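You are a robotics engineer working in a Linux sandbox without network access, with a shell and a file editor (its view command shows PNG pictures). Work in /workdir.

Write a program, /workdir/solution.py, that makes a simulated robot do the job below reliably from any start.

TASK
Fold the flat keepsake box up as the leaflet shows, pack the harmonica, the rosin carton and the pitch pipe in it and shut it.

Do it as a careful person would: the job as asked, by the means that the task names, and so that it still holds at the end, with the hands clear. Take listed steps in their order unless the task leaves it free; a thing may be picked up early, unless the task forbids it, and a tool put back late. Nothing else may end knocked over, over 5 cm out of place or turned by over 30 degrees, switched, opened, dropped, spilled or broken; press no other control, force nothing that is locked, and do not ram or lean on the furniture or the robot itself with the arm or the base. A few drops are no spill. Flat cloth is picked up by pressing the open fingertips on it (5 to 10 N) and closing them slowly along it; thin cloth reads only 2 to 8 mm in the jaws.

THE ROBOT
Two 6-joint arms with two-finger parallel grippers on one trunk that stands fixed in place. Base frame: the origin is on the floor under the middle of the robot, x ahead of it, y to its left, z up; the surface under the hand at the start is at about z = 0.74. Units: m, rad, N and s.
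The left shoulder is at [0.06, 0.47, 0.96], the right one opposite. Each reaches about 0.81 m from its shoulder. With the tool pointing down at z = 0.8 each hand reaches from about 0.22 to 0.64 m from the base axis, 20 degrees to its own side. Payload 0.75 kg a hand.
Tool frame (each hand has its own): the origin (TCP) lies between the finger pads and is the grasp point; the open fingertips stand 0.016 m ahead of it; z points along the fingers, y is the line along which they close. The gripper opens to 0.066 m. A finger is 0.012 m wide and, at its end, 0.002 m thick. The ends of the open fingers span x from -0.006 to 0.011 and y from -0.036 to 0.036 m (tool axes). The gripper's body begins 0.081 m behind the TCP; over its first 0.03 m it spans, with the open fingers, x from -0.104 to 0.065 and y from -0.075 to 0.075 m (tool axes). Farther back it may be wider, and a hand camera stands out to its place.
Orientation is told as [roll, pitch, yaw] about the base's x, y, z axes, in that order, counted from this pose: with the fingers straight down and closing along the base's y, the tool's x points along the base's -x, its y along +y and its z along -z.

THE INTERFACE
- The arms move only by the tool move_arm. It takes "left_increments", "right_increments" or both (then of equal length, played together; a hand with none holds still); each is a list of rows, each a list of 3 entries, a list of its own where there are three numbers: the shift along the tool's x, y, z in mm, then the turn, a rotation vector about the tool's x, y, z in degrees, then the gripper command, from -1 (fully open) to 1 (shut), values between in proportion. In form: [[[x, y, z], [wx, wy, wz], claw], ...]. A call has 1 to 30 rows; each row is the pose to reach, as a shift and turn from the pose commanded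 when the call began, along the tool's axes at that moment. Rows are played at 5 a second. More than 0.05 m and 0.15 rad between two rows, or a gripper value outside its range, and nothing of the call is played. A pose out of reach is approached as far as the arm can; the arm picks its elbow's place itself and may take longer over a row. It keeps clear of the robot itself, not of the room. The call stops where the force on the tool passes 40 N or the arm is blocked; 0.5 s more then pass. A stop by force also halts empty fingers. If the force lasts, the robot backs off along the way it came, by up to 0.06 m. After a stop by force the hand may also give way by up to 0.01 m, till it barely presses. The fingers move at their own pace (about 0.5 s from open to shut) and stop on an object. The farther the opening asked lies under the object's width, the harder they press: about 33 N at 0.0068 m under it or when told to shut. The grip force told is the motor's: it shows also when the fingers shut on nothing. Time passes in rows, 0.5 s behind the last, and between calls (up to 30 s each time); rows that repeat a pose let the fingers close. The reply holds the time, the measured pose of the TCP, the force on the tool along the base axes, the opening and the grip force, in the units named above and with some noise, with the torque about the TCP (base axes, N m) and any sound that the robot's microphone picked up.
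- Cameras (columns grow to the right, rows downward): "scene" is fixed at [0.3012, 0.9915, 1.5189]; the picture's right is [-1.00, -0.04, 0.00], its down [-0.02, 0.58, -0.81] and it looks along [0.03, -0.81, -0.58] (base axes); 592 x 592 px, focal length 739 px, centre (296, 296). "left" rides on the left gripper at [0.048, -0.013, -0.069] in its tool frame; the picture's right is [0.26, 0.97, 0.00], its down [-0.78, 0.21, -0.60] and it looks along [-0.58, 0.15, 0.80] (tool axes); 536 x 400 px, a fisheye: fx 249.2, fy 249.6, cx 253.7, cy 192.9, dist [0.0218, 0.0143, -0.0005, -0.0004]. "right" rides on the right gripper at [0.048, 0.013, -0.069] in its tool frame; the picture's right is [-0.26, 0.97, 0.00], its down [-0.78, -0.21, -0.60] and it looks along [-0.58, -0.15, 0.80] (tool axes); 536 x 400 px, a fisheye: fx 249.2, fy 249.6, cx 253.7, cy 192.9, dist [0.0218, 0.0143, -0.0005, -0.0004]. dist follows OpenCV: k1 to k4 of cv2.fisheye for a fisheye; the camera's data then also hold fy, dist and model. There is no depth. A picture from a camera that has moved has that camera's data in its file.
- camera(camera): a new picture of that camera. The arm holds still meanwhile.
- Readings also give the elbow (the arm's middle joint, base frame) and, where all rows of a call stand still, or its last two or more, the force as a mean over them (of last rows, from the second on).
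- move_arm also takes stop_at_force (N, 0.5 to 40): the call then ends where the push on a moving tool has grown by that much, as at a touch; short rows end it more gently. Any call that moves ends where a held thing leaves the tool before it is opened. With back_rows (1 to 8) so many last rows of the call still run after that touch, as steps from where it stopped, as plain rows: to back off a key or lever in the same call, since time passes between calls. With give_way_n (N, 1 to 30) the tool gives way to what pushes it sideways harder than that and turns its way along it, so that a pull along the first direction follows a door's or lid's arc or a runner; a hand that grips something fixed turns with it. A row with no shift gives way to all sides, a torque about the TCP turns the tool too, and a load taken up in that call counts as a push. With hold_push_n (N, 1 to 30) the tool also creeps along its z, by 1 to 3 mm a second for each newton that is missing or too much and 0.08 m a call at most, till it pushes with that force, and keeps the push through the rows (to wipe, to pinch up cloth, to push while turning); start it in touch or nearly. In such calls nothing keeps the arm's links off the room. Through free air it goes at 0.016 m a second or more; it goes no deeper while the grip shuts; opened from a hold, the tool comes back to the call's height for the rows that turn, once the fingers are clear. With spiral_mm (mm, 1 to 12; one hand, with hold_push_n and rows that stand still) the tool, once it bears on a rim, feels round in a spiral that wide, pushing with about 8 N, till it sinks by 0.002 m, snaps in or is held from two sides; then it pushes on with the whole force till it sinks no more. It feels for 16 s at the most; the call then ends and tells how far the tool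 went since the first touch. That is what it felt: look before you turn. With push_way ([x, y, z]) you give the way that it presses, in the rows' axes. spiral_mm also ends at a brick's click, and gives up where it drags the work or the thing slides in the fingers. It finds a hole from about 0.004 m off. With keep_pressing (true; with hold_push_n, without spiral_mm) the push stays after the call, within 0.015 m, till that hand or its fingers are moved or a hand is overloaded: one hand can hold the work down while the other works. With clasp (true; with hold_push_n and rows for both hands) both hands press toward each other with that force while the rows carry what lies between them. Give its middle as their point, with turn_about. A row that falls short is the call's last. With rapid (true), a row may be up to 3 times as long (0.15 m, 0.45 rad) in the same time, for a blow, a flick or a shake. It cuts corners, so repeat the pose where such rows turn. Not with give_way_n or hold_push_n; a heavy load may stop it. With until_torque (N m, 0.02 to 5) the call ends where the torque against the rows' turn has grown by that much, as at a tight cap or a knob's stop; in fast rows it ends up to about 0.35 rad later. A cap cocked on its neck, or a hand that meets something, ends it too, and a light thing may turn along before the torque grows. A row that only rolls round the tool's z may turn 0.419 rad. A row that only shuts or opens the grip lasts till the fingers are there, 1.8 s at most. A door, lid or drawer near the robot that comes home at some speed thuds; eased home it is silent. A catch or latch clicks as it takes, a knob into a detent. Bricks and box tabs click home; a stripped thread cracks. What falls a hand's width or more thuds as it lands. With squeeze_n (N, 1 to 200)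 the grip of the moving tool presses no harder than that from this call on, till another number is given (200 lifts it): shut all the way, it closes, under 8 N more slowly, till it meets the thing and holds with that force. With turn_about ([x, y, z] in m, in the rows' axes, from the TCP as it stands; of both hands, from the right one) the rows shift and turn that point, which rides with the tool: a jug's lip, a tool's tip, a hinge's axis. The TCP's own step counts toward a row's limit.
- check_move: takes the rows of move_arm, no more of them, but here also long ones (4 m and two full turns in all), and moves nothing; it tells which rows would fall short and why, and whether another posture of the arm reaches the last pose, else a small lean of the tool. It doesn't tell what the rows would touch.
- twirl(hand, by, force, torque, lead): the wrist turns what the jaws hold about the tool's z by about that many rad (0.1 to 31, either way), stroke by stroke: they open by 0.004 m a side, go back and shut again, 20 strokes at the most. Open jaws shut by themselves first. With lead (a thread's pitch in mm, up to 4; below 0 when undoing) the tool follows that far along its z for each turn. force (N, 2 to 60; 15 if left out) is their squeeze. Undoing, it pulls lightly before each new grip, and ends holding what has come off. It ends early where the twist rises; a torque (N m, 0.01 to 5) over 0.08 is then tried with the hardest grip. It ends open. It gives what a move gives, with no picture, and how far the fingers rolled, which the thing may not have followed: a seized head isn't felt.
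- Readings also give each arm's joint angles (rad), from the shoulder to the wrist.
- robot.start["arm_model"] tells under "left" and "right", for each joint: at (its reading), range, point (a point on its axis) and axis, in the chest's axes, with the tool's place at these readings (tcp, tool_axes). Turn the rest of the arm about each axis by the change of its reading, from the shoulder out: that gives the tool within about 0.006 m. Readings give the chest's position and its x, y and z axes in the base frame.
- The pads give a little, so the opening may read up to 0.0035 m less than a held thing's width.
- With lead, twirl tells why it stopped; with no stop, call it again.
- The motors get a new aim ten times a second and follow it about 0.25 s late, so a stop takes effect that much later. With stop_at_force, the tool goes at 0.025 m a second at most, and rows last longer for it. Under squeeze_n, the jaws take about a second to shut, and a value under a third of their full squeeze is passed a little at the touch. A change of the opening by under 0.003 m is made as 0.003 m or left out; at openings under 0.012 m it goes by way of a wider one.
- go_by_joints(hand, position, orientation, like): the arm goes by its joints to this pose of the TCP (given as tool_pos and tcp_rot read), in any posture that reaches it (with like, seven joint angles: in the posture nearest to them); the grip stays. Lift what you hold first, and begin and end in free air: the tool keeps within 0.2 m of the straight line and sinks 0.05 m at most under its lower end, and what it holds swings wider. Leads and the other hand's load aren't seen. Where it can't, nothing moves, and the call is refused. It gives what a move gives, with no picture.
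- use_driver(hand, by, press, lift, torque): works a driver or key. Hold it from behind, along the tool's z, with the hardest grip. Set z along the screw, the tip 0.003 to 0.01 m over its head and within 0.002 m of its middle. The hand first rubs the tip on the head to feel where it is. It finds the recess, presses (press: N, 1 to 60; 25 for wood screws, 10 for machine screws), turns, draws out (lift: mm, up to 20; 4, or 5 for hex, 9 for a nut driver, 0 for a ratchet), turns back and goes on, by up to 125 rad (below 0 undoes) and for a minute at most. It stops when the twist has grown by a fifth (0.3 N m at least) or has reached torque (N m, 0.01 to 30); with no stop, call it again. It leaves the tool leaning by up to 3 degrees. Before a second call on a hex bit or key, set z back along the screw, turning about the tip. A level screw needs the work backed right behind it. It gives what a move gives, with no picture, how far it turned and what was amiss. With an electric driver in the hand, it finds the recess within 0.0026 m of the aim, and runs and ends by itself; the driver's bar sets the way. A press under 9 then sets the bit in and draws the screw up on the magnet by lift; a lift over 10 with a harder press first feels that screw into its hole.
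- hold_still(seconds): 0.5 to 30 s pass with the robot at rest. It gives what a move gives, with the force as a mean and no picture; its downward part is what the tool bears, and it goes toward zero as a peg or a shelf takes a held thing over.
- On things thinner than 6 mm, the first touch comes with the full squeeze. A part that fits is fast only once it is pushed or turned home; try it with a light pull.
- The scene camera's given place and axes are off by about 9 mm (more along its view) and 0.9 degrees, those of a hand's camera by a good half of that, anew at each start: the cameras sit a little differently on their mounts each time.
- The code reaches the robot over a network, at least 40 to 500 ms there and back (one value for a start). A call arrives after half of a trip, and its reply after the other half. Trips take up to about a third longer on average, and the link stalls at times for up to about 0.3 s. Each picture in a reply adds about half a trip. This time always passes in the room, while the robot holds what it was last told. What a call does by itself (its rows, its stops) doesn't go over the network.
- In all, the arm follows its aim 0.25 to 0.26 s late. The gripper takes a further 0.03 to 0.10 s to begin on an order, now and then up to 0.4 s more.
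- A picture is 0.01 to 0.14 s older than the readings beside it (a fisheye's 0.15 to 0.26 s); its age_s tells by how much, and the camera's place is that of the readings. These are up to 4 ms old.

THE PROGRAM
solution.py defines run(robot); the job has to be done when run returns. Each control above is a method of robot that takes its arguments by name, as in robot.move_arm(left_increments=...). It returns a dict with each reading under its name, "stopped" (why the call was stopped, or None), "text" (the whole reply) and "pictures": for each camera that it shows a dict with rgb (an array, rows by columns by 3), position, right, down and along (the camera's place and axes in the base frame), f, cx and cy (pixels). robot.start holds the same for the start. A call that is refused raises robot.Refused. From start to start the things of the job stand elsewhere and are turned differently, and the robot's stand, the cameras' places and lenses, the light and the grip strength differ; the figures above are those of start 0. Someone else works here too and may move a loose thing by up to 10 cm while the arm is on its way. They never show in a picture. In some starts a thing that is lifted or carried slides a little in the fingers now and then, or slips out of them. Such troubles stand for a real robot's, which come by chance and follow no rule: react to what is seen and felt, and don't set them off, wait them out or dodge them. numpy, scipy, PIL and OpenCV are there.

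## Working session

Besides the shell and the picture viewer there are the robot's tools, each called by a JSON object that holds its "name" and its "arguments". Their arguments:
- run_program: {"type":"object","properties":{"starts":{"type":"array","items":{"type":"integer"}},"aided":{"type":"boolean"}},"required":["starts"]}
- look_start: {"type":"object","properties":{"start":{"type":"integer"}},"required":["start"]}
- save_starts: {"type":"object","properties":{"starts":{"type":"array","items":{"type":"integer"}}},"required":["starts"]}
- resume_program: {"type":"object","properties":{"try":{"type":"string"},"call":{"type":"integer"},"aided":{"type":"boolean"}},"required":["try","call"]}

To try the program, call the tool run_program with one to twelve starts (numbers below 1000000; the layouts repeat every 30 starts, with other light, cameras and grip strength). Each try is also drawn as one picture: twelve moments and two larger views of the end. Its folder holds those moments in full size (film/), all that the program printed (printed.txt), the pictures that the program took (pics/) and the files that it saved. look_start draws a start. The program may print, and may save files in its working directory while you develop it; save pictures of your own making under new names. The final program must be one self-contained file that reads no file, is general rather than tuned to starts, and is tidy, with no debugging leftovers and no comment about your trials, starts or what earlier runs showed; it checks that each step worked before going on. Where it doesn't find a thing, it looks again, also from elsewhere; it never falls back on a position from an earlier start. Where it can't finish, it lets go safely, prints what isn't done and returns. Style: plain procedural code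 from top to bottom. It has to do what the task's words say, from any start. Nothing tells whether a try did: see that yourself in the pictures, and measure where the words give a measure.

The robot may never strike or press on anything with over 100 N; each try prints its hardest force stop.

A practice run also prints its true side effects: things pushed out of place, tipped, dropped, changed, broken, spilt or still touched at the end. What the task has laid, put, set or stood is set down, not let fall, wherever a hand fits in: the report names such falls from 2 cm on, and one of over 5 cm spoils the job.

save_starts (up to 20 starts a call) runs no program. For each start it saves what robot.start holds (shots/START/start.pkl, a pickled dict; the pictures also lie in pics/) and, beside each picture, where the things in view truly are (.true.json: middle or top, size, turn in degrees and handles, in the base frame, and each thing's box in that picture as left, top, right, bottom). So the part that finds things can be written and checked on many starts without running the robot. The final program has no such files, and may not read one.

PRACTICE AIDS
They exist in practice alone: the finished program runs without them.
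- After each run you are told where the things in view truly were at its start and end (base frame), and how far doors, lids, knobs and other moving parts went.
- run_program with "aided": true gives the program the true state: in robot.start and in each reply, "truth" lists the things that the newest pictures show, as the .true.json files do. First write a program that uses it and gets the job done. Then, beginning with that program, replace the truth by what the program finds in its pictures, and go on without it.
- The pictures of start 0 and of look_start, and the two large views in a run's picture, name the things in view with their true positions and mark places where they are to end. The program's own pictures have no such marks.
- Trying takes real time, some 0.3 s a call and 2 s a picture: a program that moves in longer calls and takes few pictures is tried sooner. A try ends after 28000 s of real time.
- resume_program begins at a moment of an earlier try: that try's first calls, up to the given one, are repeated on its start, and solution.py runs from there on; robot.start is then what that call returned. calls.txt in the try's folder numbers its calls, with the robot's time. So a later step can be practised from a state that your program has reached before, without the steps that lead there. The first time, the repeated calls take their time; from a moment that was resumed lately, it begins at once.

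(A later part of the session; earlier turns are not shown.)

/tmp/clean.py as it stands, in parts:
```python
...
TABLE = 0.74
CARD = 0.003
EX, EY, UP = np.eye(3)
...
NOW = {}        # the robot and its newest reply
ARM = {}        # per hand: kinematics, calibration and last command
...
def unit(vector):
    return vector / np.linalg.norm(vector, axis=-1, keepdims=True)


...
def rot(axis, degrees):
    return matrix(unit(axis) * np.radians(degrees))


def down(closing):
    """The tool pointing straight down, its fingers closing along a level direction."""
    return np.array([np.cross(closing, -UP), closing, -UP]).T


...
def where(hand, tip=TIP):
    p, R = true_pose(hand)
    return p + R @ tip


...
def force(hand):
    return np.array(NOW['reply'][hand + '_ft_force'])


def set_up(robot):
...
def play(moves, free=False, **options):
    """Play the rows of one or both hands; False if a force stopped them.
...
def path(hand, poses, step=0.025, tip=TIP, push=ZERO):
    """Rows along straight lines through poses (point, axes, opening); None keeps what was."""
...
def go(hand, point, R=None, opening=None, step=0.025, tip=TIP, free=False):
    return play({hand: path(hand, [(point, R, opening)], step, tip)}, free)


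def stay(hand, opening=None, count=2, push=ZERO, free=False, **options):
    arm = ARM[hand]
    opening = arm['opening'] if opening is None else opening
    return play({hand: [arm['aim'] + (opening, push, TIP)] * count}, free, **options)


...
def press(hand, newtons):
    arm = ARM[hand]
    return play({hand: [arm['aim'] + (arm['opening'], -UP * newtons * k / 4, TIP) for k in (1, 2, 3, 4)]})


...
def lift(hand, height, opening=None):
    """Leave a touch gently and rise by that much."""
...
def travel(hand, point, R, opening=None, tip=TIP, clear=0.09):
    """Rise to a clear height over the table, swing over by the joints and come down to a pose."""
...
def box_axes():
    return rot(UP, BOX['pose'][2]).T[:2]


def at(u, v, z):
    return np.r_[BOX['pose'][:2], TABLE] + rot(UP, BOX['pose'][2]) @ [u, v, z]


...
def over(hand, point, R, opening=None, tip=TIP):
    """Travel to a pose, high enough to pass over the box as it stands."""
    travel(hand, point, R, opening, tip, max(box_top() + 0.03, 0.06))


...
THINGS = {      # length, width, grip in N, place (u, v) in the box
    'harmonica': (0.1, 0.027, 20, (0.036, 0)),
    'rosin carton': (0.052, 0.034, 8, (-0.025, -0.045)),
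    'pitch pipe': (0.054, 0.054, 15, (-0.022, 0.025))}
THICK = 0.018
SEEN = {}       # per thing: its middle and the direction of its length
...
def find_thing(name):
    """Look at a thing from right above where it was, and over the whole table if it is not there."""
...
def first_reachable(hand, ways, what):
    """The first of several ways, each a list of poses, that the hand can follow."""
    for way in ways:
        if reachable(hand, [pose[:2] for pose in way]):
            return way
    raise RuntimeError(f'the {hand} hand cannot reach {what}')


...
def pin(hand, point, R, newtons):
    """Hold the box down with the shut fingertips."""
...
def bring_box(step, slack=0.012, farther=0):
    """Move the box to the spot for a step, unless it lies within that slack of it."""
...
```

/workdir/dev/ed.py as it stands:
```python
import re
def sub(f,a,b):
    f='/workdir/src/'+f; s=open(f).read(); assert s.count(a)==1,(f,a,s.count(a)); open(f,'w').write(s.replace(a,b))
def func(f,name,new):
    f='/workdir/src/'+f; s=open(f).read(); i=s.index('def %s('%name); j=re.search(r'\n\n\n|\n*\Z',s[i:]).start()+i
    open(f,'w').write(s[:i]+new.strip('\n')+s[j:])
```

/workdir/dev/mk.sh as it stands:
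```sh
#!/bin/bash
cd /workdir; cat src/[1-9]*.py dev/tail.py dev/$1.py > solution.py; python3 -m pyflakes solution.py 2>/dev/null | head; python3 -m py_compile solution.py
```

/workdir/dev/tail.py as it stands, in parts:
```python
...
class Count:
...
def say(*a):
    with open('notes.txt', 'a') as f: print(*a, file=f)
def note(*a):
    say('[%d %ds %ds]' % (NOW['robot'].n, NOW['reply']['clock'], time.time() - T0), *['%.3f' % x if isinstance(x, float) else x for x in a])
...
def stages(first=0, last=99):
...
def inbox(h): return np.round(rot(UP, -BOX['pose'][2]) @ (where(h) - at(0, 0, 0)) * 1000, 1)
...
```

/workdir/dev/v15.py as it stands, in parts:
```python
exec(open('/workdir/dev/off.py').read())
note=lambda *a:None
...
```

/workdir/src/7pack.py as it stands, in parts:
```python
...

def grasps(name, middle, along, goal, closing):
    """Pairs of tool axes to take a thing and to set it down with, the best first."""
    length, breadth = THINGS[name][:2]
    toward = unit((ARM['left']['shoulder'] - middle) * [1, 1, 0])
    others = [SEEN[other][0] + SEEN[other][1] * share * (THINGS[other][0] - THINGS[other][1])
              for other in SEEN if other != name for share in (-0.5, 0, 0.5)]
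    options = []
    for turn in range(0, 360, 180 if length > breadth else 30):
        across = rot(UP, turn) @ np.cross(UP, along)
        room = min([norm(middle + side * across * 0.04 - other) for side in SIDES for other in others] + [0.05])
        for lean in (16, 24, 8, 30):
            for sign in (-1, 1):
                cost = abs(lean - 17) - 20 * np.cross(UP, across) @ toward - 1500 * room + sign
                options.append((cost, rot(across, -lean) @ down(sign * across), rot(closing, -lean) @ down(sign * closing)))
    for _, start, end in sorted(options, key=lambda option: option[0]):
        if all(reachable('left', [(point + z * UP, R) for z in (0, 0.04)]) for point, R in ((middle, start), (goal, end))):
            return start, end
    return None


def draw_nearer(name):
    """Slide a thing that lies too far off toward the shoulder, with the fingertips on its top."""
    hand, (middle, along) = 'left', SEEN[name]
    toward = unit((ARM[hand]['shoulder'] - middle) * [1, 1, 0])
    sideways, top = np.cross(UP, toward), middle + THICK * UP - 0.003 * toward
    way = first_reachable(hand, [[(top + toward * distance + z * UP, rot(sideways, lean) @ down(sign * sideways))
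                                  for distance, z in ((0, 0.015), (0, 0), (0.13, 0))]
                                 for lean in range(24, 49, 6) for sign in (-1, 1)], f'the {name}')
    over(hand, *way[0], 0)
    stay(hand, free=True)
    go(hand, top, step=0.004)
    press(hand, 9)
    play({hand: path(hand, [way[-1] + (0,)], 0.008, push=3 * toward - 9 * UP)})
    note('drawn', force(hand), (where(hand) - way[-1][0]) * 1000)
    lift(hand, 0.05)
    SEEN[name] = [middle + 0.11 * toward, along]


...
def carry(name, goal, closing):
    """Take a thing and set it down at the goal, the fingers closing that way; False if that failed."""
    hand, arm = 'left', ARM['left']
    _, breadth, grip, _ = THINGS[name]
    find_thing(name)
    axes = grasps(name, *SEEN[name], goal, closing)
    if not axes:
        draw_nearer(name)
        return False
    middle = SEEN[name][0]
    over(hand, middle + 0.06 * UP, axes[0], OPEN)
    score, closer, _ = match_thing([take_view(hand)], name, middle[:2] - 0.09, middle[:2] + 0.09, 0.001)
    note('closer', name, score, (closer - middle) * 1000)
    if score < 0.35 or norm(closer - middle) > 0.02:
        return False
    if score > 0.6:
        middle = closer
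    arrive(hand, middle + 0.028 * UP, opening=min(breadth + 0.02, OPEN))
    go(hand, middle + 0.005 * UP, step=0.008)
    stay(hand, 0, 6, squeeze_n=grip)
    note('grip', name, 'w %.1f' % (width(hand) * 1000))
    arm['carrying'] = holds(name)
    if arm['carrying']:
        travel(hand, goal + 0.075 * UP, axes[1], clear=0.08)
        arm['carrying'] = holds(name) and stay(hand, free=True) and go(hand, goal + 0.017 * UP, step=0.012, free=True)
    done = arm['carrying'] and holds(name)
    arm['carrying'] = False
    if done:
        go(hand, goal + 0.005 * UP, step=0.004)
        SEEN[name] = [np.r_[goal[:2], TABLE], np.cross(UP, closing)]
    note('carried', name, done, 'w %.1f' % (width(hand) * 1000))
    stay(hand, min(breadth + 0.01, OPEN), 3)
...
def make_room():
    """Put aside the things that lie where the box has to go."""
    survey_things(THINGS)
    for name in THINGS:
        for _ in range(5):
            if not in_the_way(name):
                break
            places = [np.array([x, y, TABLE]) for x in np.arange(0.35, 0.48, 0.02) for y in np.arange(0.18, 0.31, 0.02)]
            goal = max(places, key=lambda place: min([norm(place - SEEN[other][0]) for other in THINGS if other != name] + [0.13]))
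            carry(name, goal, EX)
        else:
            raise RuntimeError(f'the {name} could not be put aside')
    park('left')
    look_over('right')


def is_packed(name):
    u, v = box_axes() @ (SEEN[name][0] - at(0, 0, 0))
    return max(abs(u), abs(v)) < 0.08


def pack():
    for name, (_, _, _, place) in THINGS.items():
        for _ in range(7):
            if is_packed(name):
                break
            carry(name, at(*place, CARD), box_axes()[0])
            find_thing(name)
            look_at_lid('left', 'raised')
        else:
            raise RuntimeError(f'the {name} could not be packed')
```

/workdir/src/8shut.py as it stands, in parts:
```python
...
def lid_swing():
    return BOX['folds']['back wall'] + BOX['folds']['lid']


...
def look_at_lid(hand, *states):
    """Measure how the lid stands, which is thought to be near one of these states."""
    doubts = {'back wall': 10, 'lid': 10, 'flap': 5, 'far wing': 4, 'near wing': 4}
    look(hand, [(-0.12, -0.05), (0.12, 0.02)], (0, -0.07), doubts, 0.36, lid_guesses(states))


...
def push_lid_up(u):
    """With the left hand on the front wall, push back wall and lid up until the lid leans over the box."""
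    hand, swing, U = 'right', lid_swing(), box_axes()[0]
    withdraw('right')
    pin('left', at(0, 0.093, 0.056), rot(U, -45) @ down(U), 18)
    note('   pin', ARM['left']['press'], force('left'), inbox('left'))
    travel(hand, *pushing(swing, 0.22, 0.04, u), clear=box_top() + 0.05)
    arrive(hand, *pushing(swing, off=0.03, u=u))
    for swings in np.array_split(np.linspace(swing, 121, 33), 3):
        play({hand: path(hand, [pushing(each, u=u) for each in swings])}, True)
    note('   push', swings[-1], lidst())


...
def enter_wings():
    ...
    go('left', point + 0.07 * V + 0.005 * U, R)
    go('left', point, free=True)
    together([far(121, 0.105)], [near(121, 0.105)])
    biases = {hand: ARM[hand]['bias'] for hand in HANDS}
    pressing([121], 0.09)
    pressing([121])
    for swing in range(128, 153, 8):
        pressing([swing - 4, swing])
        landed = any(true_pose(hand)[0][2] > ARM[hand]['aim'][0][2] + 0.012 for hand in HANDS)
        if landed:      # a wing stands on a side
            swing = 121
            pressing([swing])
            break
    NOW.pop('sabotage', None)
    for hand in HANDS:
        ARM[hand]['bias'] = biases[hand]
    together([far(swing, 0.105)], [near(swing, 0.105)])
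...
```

```bash
cd /workdir; cat > /tmp/e.py <<'EOF'
import sys; sys.path.insert(0,'/workdir/dev')
from ed import *
sub('8shut.py',"""    pin('left', at(0, 0.093, 0.056), rot(U, -45) @ down(U), 18)
    note('   pin', ARM['left']['press'], force('left'), inbox('left'))
""","""    for v in (0.0885, 0.0845, 0.0925, 0.087):
        pin('left', at(0, v, 0.058), rot(U, -45) @ down(U), 18)
        note('   pin', ARM['left']['press'], force('left'), inbox('left'))
        if where('left')[2] > TABLE + 0.053:
            break
        lift('left', 0.06)
    else:
        raise RuntimeError('the left hand finds no hold on the front wall')
""")
sub('8shut.py',"ARM[hand]['aim'][0][2] + 0.012 for","ARM[hand]['aim'][0][2] + 0.01 for")
sub('8shut.py',"""    for _ in range(5):
        if lid_swing() < 140:
            bring_box('shut', 0.012)
""","""    for turn in range(5):
        if lid_swing() < 140:
            bring_box('shut', 0.012)
            if turn and lid_swing() < 90:       # the things may have slid when the lid came back
                for name in THINGS:
                    find_thing(name)
                pack()
""")
func('7pack.py','draw_nearer','''
def slide(name, move, height, leans):
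    """Slide a thing over the table or the box's floor, with the fingertips on its top."""
    hand, (middle, along), toward = 'left', SEEN[name], unit(move)
    sideways, top = np.cross(UP, toward), middle + height * UP - 0.003 * toward
    way = first_reachable(hand, [[(top + move * share + z * UP, rot(sideways, lean) @ down(sign * sideways))
                                  for share, z in ((0, 0.015), (0, 0), (1, 0))]
                                 for lean in leans for sign in (-1, 1)], f'the {name}')
    over(hand, *way[0], 0)
    stay(hand, free=True)
    go(hand, top, step=0.004)
    press(hand, 9)
    play({hand: path(hand, [way[-1] + (0,)], 0.008, push=3 * toward - 9 * UP)})
    note('drawn', name, force(hand), (where(hand) - way[-1][0]) * 1000)
    lift(hand, 0.05)
    SEEN[name] = [middle + 0.85 * move, along]
''')
sub('7pack.py',"""    if not axes:
        draw_nearer(name)
        return False
    middle = SEEN[name][0]
""","""    middle = SEEN[name][0]
    if not axes:        # it lies too far off
        slide(name, 0.13 * unit((arm['shoulder'] - middle) * [1, 1, 0]), THICK, range(24, 49, 6))
        return False
""")
sub('7pack.py',"travel(hand, goal + 0.075 * UP, axes[1], clear=0.08)","travel(hand, goal + 0.075 * UP, axes[1], clear=0.11)")
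func('7pack.py','is_packed','''
def gap_to_side(name):
    """The room between a thing in the box and the nearer side, where a wing of the lid has to come down."""
    middle, along = SEEN[name]
    length, breadth = THINGS[name][:2]
    U, V = box_axes()
    extent = length if length == breadth else length * abs(along @ U) + breadth * abs(along @ V)
    return 0.09 - abs((middle - at(0, 0, 0)) @ U) - extent / 2
''')
func('7pack.py','pack','''
def pack():
    for name, (_, _, _, place) in THINGS.items():
        for _ in range(8):
            u, v = box_axes() @ (SEEN[name][0] - at(0, 0, 0))
            note('pack', name, u, v, gap_to_side(name))
            if max(abs(u), abs(v)) > 0.085:
                carry(name, at(*place, CARD), box_axes()[0])
            elif gap_to_side(name) < 0.01:
                slide(name, -0.025 * np.sign(u) * box_axes()[0], THICK + CARD, (16, 24, 8))
            else:
                break
            find_thing(name)
            look_at_lid('left', 'raised')
        else:
            raise RuntimeError(f'the {name} could not be packed')
''')
EOF
python3 /tmp/e.py; cat > dev/x9.py <<'EOF'
def run(robot):
    robot = Count(robot); set_up(robot)
    kind = int(robot.start['left_tool_pos'][0] * 1e4) % 4
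    stages(0, 11) if kind < 2 else stages()
    if kind < 2 and NOW['tag'] == 'pack':
        say('SABOTAGE', kind); NOW['until'] = 1e9; U = box_axes()[0]
        for name, d in ([('rosin carton', -0.05), ('pitch pipe', -0.043)], [('harmonica', 0.042)])[kind]:
            slide(name, d * U, THICK + CARD, (8, 16)); find_thing(name); look_at_lid('left', 'raised'); note('gap', name, gap_to_side(name))
        NOW['sabotage'] = 0.1; stages(11)
EOF
dev/mk.sh x9; sed -n 1,80p dev/dry2.py
```

```text
"""Kinematic dry run of all steps with scripted sight: reach and clearance from the leaflet."""
import sys,pickle,json,os,traceback
import numpy as np, cv2
from scipy.spatial.transform import Rotation as Rot
code=compile(open('/workdir/solution.py').read(),'/workdir/solution.py','exec'); os.makedirs('/tmp/dry',exist_ok=True); os.chdir('/tmp/dry')
def one(n,seed,first,last,noise):
    rng=np.random.default_rng(seed); st=pickle.load(open(f'/workdir/shots/{n}/start.pkl','rb'))
    tr={t['name']:t for c in ('scene','left','right') for t in json.load(open(f'/workdir/shots/{n}/pics/000_{c}.true.json'))['things']}
    G={}; exec(code,G); M={}; exec(code,M); lf=tr.get('box leaflet',dict(centre=[2,2],yaw=90,size=[0.42,0.193,0.265])); near={}
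    RL=M['rot'](M['UP'],lf['yaw']); cl=np.r_[lf['centre'][:2],0.74]; sz=np.array(lf['size']); ax=int(np.argmin(sz[:2]))
    body=np.array([(x,y,z) for x,s,z in ((0.028,0.075,-0.1),(-0.028,0.075,-0.1),(-0.104,0.024,-0.1),(0.065,0.03,-0.07),(0,0.036,0.016),(0.03,0.066,-0.04),(-0.025,0.066,-0.05),(0,0.03,-0.25)) for y in (s,-s)])
    class Robot:
        class Refused(Exception): pass
        start=st
        def __init__(s):
            M['set_up'](s); s.r=dict(st); s.cmd={h:M['ARM'][h]['command'] for h in M['HANDS']}; s.q={h:M['ARM'][h]['q'] for h in M['HANDS']}; s.n=0; s.pts={}
        def move_arm(s,**k):
            s.r=dict(s.r); s.n+=1; s.r['clock']+=0.5+0.2*max(len(v) for kk,v in k.items() if 'incr' in kk)
            for h in M['HANDS']:
                rows=k.get(h+'_increments')
                if not rows: continue
                p0,R0=s.cmd[h]; prev=s.cmd[h]; assert len(rows)<=30
                for d,w,g in rows:
                    cur=(p0+R0@np.array(d)/1000,R0@M['matrix'](np.radians(w)))
                    assert np.linalg.norm(cur[0]-prev[0])<0.05 and np.linalg.norm(M['rotvec'](cur[1]@prev[1].T))<0.15 and -1<=g<=1,('row too long',h,cur[0]-prev[0])
                    prev=cur; P=cur[0]+body@cur[1].T; L=(P-cl)@RL; L=abs(L); hz=P[:,2]-0.74
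                    gap=np.maximum.reduce([L[:,1-ax]-sz[1-ax]/2,L[:,ax]-sz[ax]/2*(1-hz/sz[2]),hz-sz[2]]).min(); tag=G['NOW'].get('tag','')+':'+'>'.join([f.name for f in traceback.extract_stack(limit=12) if 'solution' in f.filename and f.name not in ('g','play','stages','<lambda>','go','travel','stay','bear')][-3:]) if (d,w,g)==tuple(rows[0]) else tag
                    if gap<0.012: near[tag,h,'leaflet']=min(near.get((tag,h,'leaflet'),1),gap)
                    s.pts[h]=P
                    if len(s.pts)==2 and len([x for x in k if 'incr' in x])==1:
                        gap=np.linalg.norm(s.pts['left'][:,None]-s.pts['right'][None],axis=2).min()
                        if gap<0.05: near[tag,h,'hand']=min(near.get((tag,h,'hand'),1),gap)
                    if P[:,0].min()<0.17: near[tag,h,'trunk']=min(near.get((tag,h,'trunk'),1),P[:,0].min())
                    r=np.linalg.norm(cur[0]-0.2*cur[1][:,2]-M['ARM'][h]['shoulder'])
                    if r>0.6: near[tag,h,'reach']=max(near.get((tag,h,'reach'),0),r)
                    qc=M['inverse'](h,*cur,s.q[h])[0]; qc=qc-M['SAG']*M['forward'](h,qc)[2][2]; s.q[h]=np.clip(s.q[h],qc-M['FRICTION'],qc+M['FRICTION'])
                s.cmd[h]=cur; a=G['ARM'][h]; qq=s.q[h] if not a['strain'].any() else s.q[h]-a['strain']; p,R,_=M['forward'](h,qq)
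                s.r[h+'_tool_pos']=list(p); s.r[h+'_tcp_rot']=list(Rot.from_matrix(R@M['FINGERS_DOWN']).as_euler('xyz')); s.r[h+'_joint angles']=list(np.insert(qq,2,0)); s.r[h+"_grip_width"]=max((1-g)*0.033,0.002); s.r[h+'_ft_force']=[0,0,a.get('press',0)]
            return s.r
    b=tr['flat keepsake box']; BOX=G['BOX']; TH={k:[np.r_[tr[k]['centre'][:2],0.74],M['rot'](M['UP'],tr[k]['yaw'])[:,0]] for k in G['THINGS']}; cnt={}
    def cal(): BOX.update(pose=np.r_[b['centre'][:2],b['yaw']%360-180],folds=dict(M['FLAT'])); G['park']('right'); G['park']('left')
    def read_box(views,guess,doubts,turn):
        f=dict(guess); pose=BOX['pose'].copy()
        for k,d in doubts.items():
            if d==25 and k in G['CREASES']: f[k]=min(f[k]+20,G['CREASES'][k][4]+3)
        tag=G['NOW']['tag']; cover=0
        if tag=='front' and 'front wall' in doubts: cover=-abs(f['front wall']-(90 if G['NOW'].get('seats',0)>seed%2 else 52))
        if tag in ('stand','pack') and 'lid' in doubts: cover=-abs(f['back wall']-BOX['folds']['back wall'])
        if tag=='shut' and 'lid' in doubts: cover=-abs(f['lid']-(BOX['folds']['lid'] if G['NOW'].get('enters',0)>seed%2 else 30))
        if not doubts: a=rng.uniform(0,7); k=noise*(0.58 if tag=='front' and BOX['pose'][0]<0.35 else 1); pose=pose+k*np.r_[np.cos(a)*0.0115,np.sin(a)*0.0115,rng.choice([-3.5,3.5])]
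        return dict(pose=pose,folds=f,share=1,cover=cover,error=np.zeros(3),doubts={})
    G.update(take_view=lambda h: G['stay'](h),read_box=read_box,noted=lambda *a:0,note=lambda *a:0,ck=lambda *a:0,holds=lambda n:True,holds_card=lambda *a:True,say=lambda *a: print(*[l[:150] for l in a[0].split('\n') if 'File' in l and 'line' in l][1:]))
    def match(views,name,low,high,cell):
        if name in G['SEEN']: TH[name]=G['SEEN'][name]
        return (0.9,*TH[name])
    G['match_thing']=match; rw=G['roll_wall']; G['roll_wall']=lambda: rw() or True
    def counted(k,f):
        def g(): G['NOW'][k]=G['NOW'].get(k,0)+1; f()
        return g
    G['seat_tabs']=counted('seats',G['seat_tabs']); G['enter_wings']=counted('enters',G['enter_wings']); G['TRIES']=2
    rk=G['draw_nearer']; G['draw_nearer']=lambda n: (print(' rake',n,G['NOW']['tag']),rk(n))
    S=G['STAGES']; E=lambda n,f:(n,(n,f,lambda:0)); S[0]=E('calibrate',cal)
    if first>1: S[1]=E('room',lambda: (G['SEEN'].update(TH)))
    if last=='shut':
        def jump(): BOX.update(pose=np.array(G['SPOTS']['shut']),folds=dict({k:90 for k in M['FLAT']},**{'back wall':18,'lid':2,'far wing':58,'near wing':58}))
        S[1:]=[E('jump',jump),E('stand',G['stand_lid']),E('shut',G['shut'])]
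    if last=='items':
        def jump(): BOX.update(pose=np.array(G['SPOTS']['shut']),folds=dict({k:90 for k in M['FLAT']},**{'back wall':37,'lid':8}))
        S[2:]=[E('jump',jump),E('pack',G['pack'])]
    exec(os.environ.get('PRE',''),G); r=Robot(); G['set_up'](r); G['stages'](); print(n,seed,r.n,'moves %.0f s'%r.r['clock'],{' '.join(map(str,k)).replace('>send',''):round(float(v),3) for k,v in near.items() if k[2]=='reach' or (k[2]=='trunk' and v<0.158) or (k[2]=='hand' and v<0.012) or (k[2]=='leaflet' and v<-0.01 and os.environ.get('LEAF'))},flush=True)
for a in sys.argv[2:]:
    one(int(a)%30,int(a),2 if sys.argv[1]=='box' else 0,sys.argv[1],float(os.environ.get('NOISE',1)))
```

```bash
cd /workdir; sed -i "s/rk=G\['draw_nearer'\]; G\['draw_nearer'\]=lambda n: (print(' rake',n,G\['NOW'\]\['tag'\]),rk(n))/rk=G['slide']; G['slide']=lambda n,*a: (print(' rake',n,G['NOW']['tag']),rk(n,*a))/" dev/dry2.py; (python3 dev/dry2.py items $(seq 0 2 29) > /tmp/o1 2>&1 &  python3 dev/dry2.py items $(seq 1 2 29) > /tmp/o2 2>&1; wait); cat /tmp/o1 /tmp/o2 | grep -v "File\|^DONE" | cut -c1-200; PRE="
_p=pack
def pack():
    for n,(u,v) in {'harmonica':(0.075,0.02),'rosin carton':(-0.072,-0.06),'pitch pipe':(-0.062,0.06)}.items(): SEEN[n]=[at(u,v,0),box_axes()[1]]
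    _p()
" python3 dev/dry2.py shut 1 3 | grep -v File | cut -c1-200
```

```text
0 0 80 moves 183 s {}
2 2 94 moves 212 s {'pack:find_thing>point_camera left hand': 0.005}
4 4 84 moves 207 s {'pack:pack>carry left hand': 0.009, 'pack:carry>lift left hand': 0.01, 'pack:find_thing>point_camera left hand': 0.006, 'pack:pack>find_thing left hand': 0.011, 'pack:look>point_ca
6 6 80 moves 187 s {}
8 8 82 moves 198 s {'pack:find_thing>point_camera left hand': 0.006, 'pack:pack>find_thing left hand': 0.007, 'pack:look>point_camera left hand': 0.006}
10 10 82 moves 201 s {'pack:pack>carry left hand': 0.005, 'pack:carry>lift left hand': 0.011, 'pack:find_thing>point_camera left hand': 0.006, 'pack:look>point_camera left hand': 0.004, 'pack:park lef
12 12 82 moves 199 s {'pack:pack>carry left hand': 0.006, 'pack:carry>lift left hand': 0.011, 'pack:find_thing>point_camera left hand': 0.009, 'pack:pack>find_thing left hand': 0.011, 'pack:look>point
14 14 83 moves 203 s {'pack:pack>carry left hand': 0.004, 'pack:carry>lift left hand': 0.007, 'pack:find_thing>point_camera left hand': 0.008, 'pack:look>point_camera left hand': 0.007}
16 16 82 moves 205 s {'pack:pack>carry left hand': 0.005, 'pack:carry>lift left hand': 0.01, 'pack:find_thing>point_camera left hand': 0.002, 'pack:look>point_camera left hand': 0.005}
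18 18 84 moves 214 s {'pack:find_thing>point_camera left hand': 0.01, 'pack:look>point_camera left hand': 0.005}
20 20 82 moves 189 s {'pack:find_thing>point_camera left hand': 0.008, 'pack:look>point_camera left hand': 0.009}
 rake harmonica pack
22 22 110 moves 254 s {}
 rake harmonica room
24 24 119 moves 269 s {}
26 26 81 moves 195 s {'pack:find_thing>point_camera left hand': 0.005, 'pack:look>point_camera left hand': 0.009}
28 28 80 moves 184 s {}
1 1 81 moves 194 s {'pack:find_thing>point_camera left hand': 0.004, 'pack:pack>find_thing left hand': 0.005, 'pack:look>point_camera left hand': 0.003}
3 3 82 moves 198 s {}
5 5 80 moves 187 s {'pack:find_thing>point_camera left hand': 0.006}
 rake harmonica pack
 rake rosin carton pack
7 7 111 moves 272 s {}
9 9 80 moves 184 s {'pack:find_thing>point_camera left hand': 0.009}
 rake harmonica pack
11 11 98 moves 245 s {'pack:look>point_camera left hand': 0.004, 'pack:find_thing>point_camera left hand': 0.005, 'pack:pack>carry left hand': 0.007}
13 13 95 moves 219 s {}
15 15 97 moves 228 s {}
17 17 79 moves 184 s {'pack:find_thing>point_camera left hand': 0.008, 'pack:look>point_camera left hand': 0.005}
19 19 81 moves 196 s {'pack:find_thing>point_camera left hand': 0.006, 'pack:pack>find_thing left hand': 0.008, 'pack:look>point_camera left hand': 0.003}
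21 21 98 moves 236 s {}
23 23 81 moves 192 s {}
25 25 81 moves 191 s {'pack:find_thing>point_camera left hand': 0.004, 'pack:look>point_camera left hand': 0.005}
27 27 95 moves 215 s {}
29 29 111 moves 258 s {}
FAILED shut KeyError('harmonica')
1 1 56 moves 122 s {}
FAILED shut KeyError('harmonica')
3 3 56 moves 122 s {}
```

```bash
cd /workdir; PRE="
SEEN.update({n:[np.array([0.36,-0.03,0.74]),EY] for n in THINGS})
_p=pack
def pack():
    for n,(u,v) in {'harmonica':(0.075,0.02),'rosin carton':(-0.072,-0.06),'pitch pipe':(-0.062,0.06)}.items(): SEEN[n]=[at(u,v,0),box_axes()[1]]
    _p()
    for n,(u,v) in {'harmonica':(-0.075,-0.03),'rosin carton':(0.072,-0.06),'pitch pipe':(0.062,0.06)}.items(): SEEN[n]=[at(u,v,0),box_axes()[1]]
    _p()
" python3 dev/dry2.py shut 1 3 | grep -v File | cut -c1-300
```

```text
 rake harmonica shut
 rake rosin carton shut
Trouble in shut: the left hand cannot reach the rosin carton.
DONE 
1 1 141 moves 305 s {}
 rake harmonica shut
 rake rosin carton shut
Trouble in shut: the left hand cannot reach the rosin carton.
DONE 
3 3 141 moves 304 s {}
```

```bash
cd /workdir; cat > /tmp/e.py <<'EOF'
import sys; sys.path.insert(0,'/workdir/dev')
from ed import *
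func('7pack.py','slide','''
def slide(name, move, height, least):
    """Slide a thing with the fingertips on its top, the hand leaning at least that much ahead and to its shoulder."""
    hand, (middle, along) = 'left', SEEN[name]
    toward = unit(unit(move) + to_shoulder(middle))
    sideways, top = np.cross(UP, toward), middle + height * UP - 0.003 * toward
    way = first_reachable(hand, [[(top + move * share + z * UP, rot(sideways, lean) @ down(sign * sideways))
                                  for share, z in ((0, 0.015), (0, 0), (1, 0))]
                                 for lean in range(least, 49, 6) for sign in (-1, 1)], f'the {name}')
    over(hand, *way[0], 0)
    stay(hand, free=True)
    go(hand, top, step=0.004)
    press(hand, 9)
    play({hand: path(hand, [way[-1] + (0,)], 0.008, push=3 * unit(move) - 9 * UP)})
    note('drawn', name, force(hand), (where(hand) - way[-1][0]) * 1000)
    lift(hand, 0.05)
    SEEN[name] = [middle + 0.85 * move, along]
''')
sub('7pack.py','''def grasps(name''','''def to_shoulder(point):
    return unit((ARM['left']['shoulder'] - point) * [1, 1, 0])


def grasps(name''')
sub('7pack.py',"""    toward = unit((ARM['left']['shoulder'] - middle) * [1, 1, 0])
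    others""","""    others""")
sub('7pack.py',"np.cross(UP, across) @ toward - 1500","np.cross(UP, across) @ to_shoulder(middle) - 1500")
sub('7pack.py',"slide(name, 0.13 * unit((arm['shoulder'] - middle) * [1, 1, 0]), THICK, range(24, 49, 6))","slide(name, 0.13 * to_shoulder(middle), THICK, 24)")
sub('7pack.py',"THICK + CARD, (16, 24, 8))","THICK + CARD, 18)")
EOF
python3 /tmp/e.py; sed -i 's/THICK + CARD, (8, 16))/THICK + CARD, 6)/' dev/x9.py; dev/mk.sh x9;  PRE="
SEEN.update({n:[np.array([0.36,-0.03,0.74]),EY] for n in THINGS})
_p=pack
def pack():
    for n,(u,v) in {'harmonica':(0.075,0.02),'rosin carton':(-0.072,-0.06),'pitch pipe':(-0.062,0.06)}.items(): SEEN[n]=[at(u,v,0),box_axes()[1]]
    _p()
    for n,(u,v) in {'harmonica':(-0.075,-0.03),'rosin carton':(0.072,-0.06),'pitch pipe':(0.062,0.06)}.items(): SEEN[n]=[at(u,v,0),box_axes()[1]]
    _p()
_f=first_reachable
def first_reachable(h,w,what):
    r=_f(h,w,what)
    if len(r)==3 and h=='left': print('  lean',round(np.degrees(np.arccos(-r[0][1][2,2]))),what)
    return r
" python3 dev/dry2.py shut 1 3 | grep -v "File\|rake" | cut -c1-300; python3 dev/dry2.py items 7 22 24 | grep -v File | cut -c1-100
```

```text
  lean 18 the harmonica
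  lean 24 the rosin carton
  lean 18 the pitch pipe
  lean 18 the harmonica
  lean 30 the rosin carton
  lean 18 the pitch pipe
DONE 
1 1 192 moves 433 s {}
  lean 18 the harmonica
  lean 24 the rosin carton
  lean 18 the pitch pipe
  lean 18 the harmonica
  lean 30 the rosin carton
  lean 18 the pitch pipe
DONE 
3 3 192 moves 433 s {}
 rake harmonica pack
 rake rosin carton pack
DONE 
7 7 111 moves 272 s {}
 rake harmonica pack
DONE 
22 22 110 moves 254 s {}
 rake harmonica room
DONE 
24 24 119 moves 269 s {}
```

```bash
cd /workdir; cp -r src dev/src_bak9; du -sh runs; df -h . | tail -1
```

```text
2.7G	runs
/dev/vda        252G  4.5G   77G   6% /
```

{"name": "run_program", "arguments": {"starts": [90,95,96,97,98,99,100,101,103,105,107,112], "aided": true}}

```text
start 90: the program ran to its end; ended at 2483 s after 1439 calls; force stops 5, the hardest at 40 N; side effects: none; picture: runs/082_start90/film.png
truly, at the start (base frame, m): flat keepsake box middle [0.373, -0.141, 0.741], turned 159.0 degrees; harmonica middle [0.399, 0.234, 0.749], turned -105.0 degrees; flat keepsake box inside top [0.373, -0.143, 0.743], turned 159.0 degrees; rosin carton middle [0.521, 0.126, 0.749], turned -71.0 degrees; pitch pipe middle [0.269, 0.126, 0.748], turned -51.0 degrees; flat keepsake box inner wall middle [0.437, 0.027, 0.741], turned to 0.0 degrees (shut 90.0, open 0.0); flat keepsake box right front ear middle [0.307, 0.015, 0.741], turned to -0.0 degrees (shut 90.0, open 0.0); flat keepsake box wall top middle [0.427, 0.0, 0.741], turned to -0.0 degrees (shut 90.0, open 0.0); flat keepsake box right side middle [0.264, -0.1, 0.741], turned to 0.0 degrees (shut 90.0, open 0.0); flat keepsake box front wall middle [0.416, -0.027, 0.741], turned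 to -0.0 degrees (shut 90.0, open 0.0); flat keepsake box right back ear middle [0.221, -0.214, 0.741], turned to 0.0 degrees (shut 90.0, open 0.0); flat keepsake box back wall middle [0.33, -0.256, 0.741], turned to -0.0 degrees (shut 90.0, open 0.0); flat keepsake box left front ear middle [0.526, -0.068, 0.741], turned to -0.0 degrees (shut 90.0, open 0.0); flat keepsake box right lid wing middle [0.188, -0.331, 0.741], turned to 0.0 degrees (shut 90.0, open 0.0); flat keepsake box left side middle [0.483, -0.182, 0.741], turned to 0.0 degrees (shut 90.0, open 0.0); flat keepsake box lid middle [0.289, -0.365, 0.741], turned to 0.0 degrees (shut 90.0, open 0.0)
truly, at the end (base frame, m): flat keepsake box middle [0.362, -0.035, 0.741], turned -166.0 degrees; flat keepsake box inside top [0.363, -0.037, 0.743], turned -166.0 degrees; flat keepsake box wall top middle [0.34, 0.056, 0.793], turned to 89.7 degrees (shut 90.0, open 0.0); flat keepsake box front wall middle [0.339, 0.059, 0.767], turned to 89.4 degrees (shut 90.0, open 0.0); flat keepsake box inner wall middle [0.341, 0.052, 0.767], turned to 89.5 degrees (shut 90.0, open 0.0); flat keepsake box lid flap middle [0.342, 0.049, 0.769], turned to 90.2 degrees (shut 90.0, open 0.0); flat keepsake box right back ear middle [0.322, -0.138, 0.767], turned to 94.8 degrees (shut 90.0, open 0.0); flat keepsake box back wall middle [0.385, -0.129, 0.767], turned to 90.6 degrees (shut 90.0, open 0.0); flat keepsake box lid middle [0.363, -0.039, 0.791], turned to 90.1 degrees (shut 90.0, open 0.0); flat keepsake box left lid wing middle [0.448, -0.016, 0.771], turned to 87.9 degrees (shut 90.0, open 0.0); flat keepsake box left side middle [0.451, -0.013, 0.767], turned to 89.3 degrees (shut 90.0, open 0.0); flat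 keepsake box right lid wing middle [0.277, -0.057, 0.771], turned to 87.9 degrees (shut 90.0, open 0.0); flat keepsake box right side middle [0.273, -0.057, 0.767], turned to 89.3 degrees (shut 90.0, open 0.0)
truly, parts that move: flat keepsake box inner wall turns from 90 (shut) to 0 (open) degrees: 0 at the start, 0 to 123.4 on the way, 89.5 at the end; flat keepsake box right front ear turns from 90 (shut) to 0 (open) degrees: -0 at the start, -65.4 to 104.9 on the way, 89.6 at the end; flat keepsake box wall top turns from 90 (shut) to 0 (open) degrees: -0 at the start, -0.1 to 91 on the way, 89.7 at the end; flat keepsake box right side turns from 90 (shut) to 0 (open) degrees: 0 at the start, 0 to 157.2 on the way, 89.3 at the end; flat keepsake box front wall turns from 90 (shut) to 0 (open) degrees: -0 at the start, -1.9 to 90.8 on the way, 89.4 at the end; flat keepsake box right back ear turns from 90 (shut) to 0 (open) degrees: 0 at the start, -65.4 to 172 on the way, 94.8 at the end; flat keepsake box back wall turns from 90 (shut) to 0 (open) degrees: -0 at the start, -2.1 to 90.6 on the way, 90.6 at the end; flat keepsake box left front ear turns from 90 (shut) to 0 (open) degrees: -0 at the start, -78.9 to 102.8 on the way, 89.6 at the end
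DONE back wall=91 lid=90 flap=90 far wing=88 near wing=88 [ 0.362 -0.035 14.   ]

start 95: the program ran to its end; ended at 2470 s after 1115 calls; force stops 2, the hardest at 40 N; side effects: none; picture: runs/082_start95/film.png
truly, at the start (base frame, m): flat keepsake box middle [0.328, -0.158, 0.741], turned -175.0 degrees; harmonica middle [0.484, 0.183, 0.749], turned 78.0 degrees; flat keepsake box inside top [0.328, -0.159, 0.743], turned -175.0 degrees; rosin carton middle [0.355, 0.29, 0.749], turned 174.0 degrees; pitch pipe middle [0.283, 0.122, 0.748], turned 171.0 degrees; flat keepsake box front wall middle [0.317, -0.036, 0.741], turned to -0.0 degrees (shut 90.0, open 0.0); flat keepsake box wall top middle [0.314, -0.007, 0.741], turned to -0.0 degrees (shut 90.0, open 0.0); flat keepsake box left side middle [0.444, -0.147, 0.741], turned to 0.0 degrees (shut 90.0, open 0.0); flat keepsake box right side middle [0.211, -0.168, 0.741], turned to 0.0 degrees (shut 90.0, open 0.0); flat keepsake box left front ear middle [0.433, -0.025, 0.741], turned to -0.0 degrees (shut 90.0, open 0.0); flat keepsake box inner wall middle [0.312, 0.021, 0.741], turned to 0.0 degrees (shut 90.0, open 0.0); flat keepsake box right front ear middle [0.2, -0.046, 0.741], turned to -0.0 degrees (shut 90.0, open 0.0); flat keepsake box back wall middle [0.339, -0.279, 0.741], turned to -0.0 degrees (shut 90.0, open 0.0); flat keepsake box left back ear middle [0.455, -0.268, 0.741], turned to 0.0 degrees (shut 90.0, open 0.0); flat keepsake box right back ear middle [0.222, -0.289, 0.741], turned to 0.0 degrees (shut 90.0, open 0.0); box leaflet middle [0.679, -0.171, 0.873], turned -90.0 degrees
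truly, at the end (base frame, m): flat keepsake box middle [0.36, -0.042, 0.741], turned -166.0 degrees; flat keepsake box inside top [0.361, -0.044, 0.743], turned -166.0 degrees; flat keepsake box wall top middle [0.337, 0.048, 0.793], turned to 89.7 degrees (shut 90.0, open 0.0); flat keepsake box front wall middle [0.336, 0.052, 0.767], turned to 89.4 degrees (shut 90.0, open 0.0); flat keepsake box inner wall middle [0.338, 0.045, 0.767], turned to 89.5 degrees (shut 90.0, open 0.0); flat keepsake box lid flap middle [0.339, 0.042, 0.77], turned to 90.6 degrees (shut 90.0, open 0.0); flat keepsake box right back ear middle [0.321, -0.145, 0.767], turned to 97.1 degrees (shut 90.0, open 0.0); flat keepsake box back wall middle [0.384, -0.135, 0.767], turned to 90.6 degrees (shut 90.0, open 0.0); flat keepsake box lid middle [0.361, -0.046, 0.792], turned to 89.7 degrees (shut 90.0, open 0.0); flat keepsake box left lid wing middle [0.445, -0.021, 0.772], turned to 87.8 degrees (shut 90.0, open 0.0); flat keepsake box left side middle [0.449, -0.019, 0.767], turned to 89.3 degrees (shut 90.0, open 0.0); flat keepsake box right lid wing middle [0.275, -0.065, 0.772], turned to 87.8 degrees (shut 90.0, open 0.0); flat keepsake box right side middle [0.271, -0.065, 0.767], turned to 89.3 degrees (shut 90.0, open 0.0)
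truly, parts that move: flat keepsake box front wall turns from 90 (shut) to 0 (open) degrees: -0 at the start, -1.7 to 90.7 on the way, 89.4 at the end; flat keepsake box wall top turns from 90 (shut) to 0 (open) degrees: -0 at the start, -0.1 to 90.1 on the way, 89.7 at the end; flat keepsake box left side turns from 90 (shut) to 0 (open) degrees: 0 at the start, 0 to 152.6 on the way, 89.3 at the end; flat keepsake box right side turns from 90 (shut) to 0 (open) degrees: 0 at the start, 0 to 153.3 on the way, 89.3 at the end; flat keepsake box left front ear turns from 90 (shut) to 0 (open) degrees: -0 at the start, -49.7 to 104.2 on the way, 89.6 at the end; flat keepsake box inner wall turns from 90 (shut) to 0 (open) degrees: 0 at the start, 0 to 122.9 on the way, 89.5 at the end; flat keepsake box right front ear turns from 90 (shut) to 0 (open) degrees: -0 at the start, -56.1 to 104.5 on the way, 89.6 at the end; flat keepsake box back wall turns from 90 (shut) to 0 (open) degrees: -0 at the start, -1.3 to 90.7 on the way, 90.6 at the end
DONE back wall=91 lid=90 flap=91 far wing=88 near wing=88 [ 0.36  -0.042 14.   ]

start 96: the program ran to its end; ended at 2290 s after 1202 calls; force stops 6, the hardest at 44 N; side effects: none; picture: runs/082_start96/film.png
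truly, at the start (base frame, m): flat keepsake box middle [0.453, -0.253, 0.741], turned 169.0 degrees; harmonica middle [0.565, 0.125, 0.749], turned -166.0 degrees; flat keepsake box inside top [0.452, -0.254, 0.743], turned 169.0 degrees; rosin carton middle [0.31, 0.124, 0.749], turned 160.0 degrees; pitch pipe middle [0.54, 0.013, 0.748], turned -60.0 degrees; flat keepsake box right side middle [0.337, -0.231, 0.741], turned to 0.0 degrees (shut 90.0, open 0.0); flat keepsake box right front ear middle [0.36, -0.111, 0.741], turned to -0.0 degrees (shut 90.0, open 0.0); flat keepsake box front wall middle [0.475, -0.132, 0.741], turned to -0.0 degrees (shut 90.0, open 0.0); flat keepsake box wall top middle [0.48, -0.104, 0.741], turned to -0.0 degrees (shut 90.0, open 0.0); flat keepsake box right back ear middle [0.315, -0.351, 0.741], turned to 0.0 degrees (shut 90.0, open 0.0); flat keepsake box inner wall middle [0.486, -0.076, 0.741], turned to 0.0 degrees (shut 90.0, open 0.0); flat keepsake box back wall middle [0.43, -0.373, 0.741], turned to -0.0 degrees (shut 90.0, open 0.0); flat keepsake box left side middle [0.568, -0.274, 0.741], turned to 0.0 degrees (shut 90.0, open 0.0); flat keepsake box left front ear middle [0.59, -0.154, 0.741], turned to -0.0 degrees (shut 90.0, open 0.0); flat keepsake box right lid wing middle [0.303, -0.471, 0.741], turned to 0.0 degrees (shut 90.0, open 0.0); flat keepsake box left back ear middle [0.545, -0.394, 0.741], turned to 0.0 degrees (shut 90.0, open 0.0)
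truly, at the end (base frame, m): flat keepsake box middle [0.36, -0.042, 0.741], turned -166.0 degrees; flat keepsake box inside top [0.36, -0.044, 0.743], turned -166.0 degrees; flat keepsake box wall top middle [0.338, 0.048, 0.793], turned to 90.0 degrees (shut 90.0, open 0.0); flat keepsake box front wall middle [0.337, 0.052, 0.767], turned to 89.4 degrees (shut 90.0, open 0.0); flat keepsake box inner wall middle [0.338, 0.045, 0.767], turned to 89.2 degrees (shut 90.0, open 0.0); flat keepsake box lid flap middle [0.339, 0.042, 0.768], turned to 89.8 degrees (shut 90.0, open 0.0); flat keepsake box right back ear middle [0.32, -0.145, 0.767], turned to 96.9 degrees (shut 90.0, open 0.0); flat keepsake box back wall middle [0.383, -0.136, 0.767], turned to 90.6 degrees (shut 90.0, open 0.0); flat keepsake box lid middle [0.361, -0.047, 0.791], turned to 90.6 degrees (shut 90.0, open 0.0); flat keepsake box right lid wing middle [0.275, -0.065, 0.77], turned to 87.9 degrees (shut 90.0, open 0.0); flat keepsake box left lid wing middle [0.445, -0.023, 0.77], turned to 87.9 degrees (shut 90.0, open 0.0); flat keepsake box left side middle [0.449, -0.021, 0.767], turned to 89.4 degrees (shut 90.0, open 0.0); flat keepsake box right side middle [0.271, -0.064, 0.767], turned to 89.4 degrees (shut 90.0, open 0.0)
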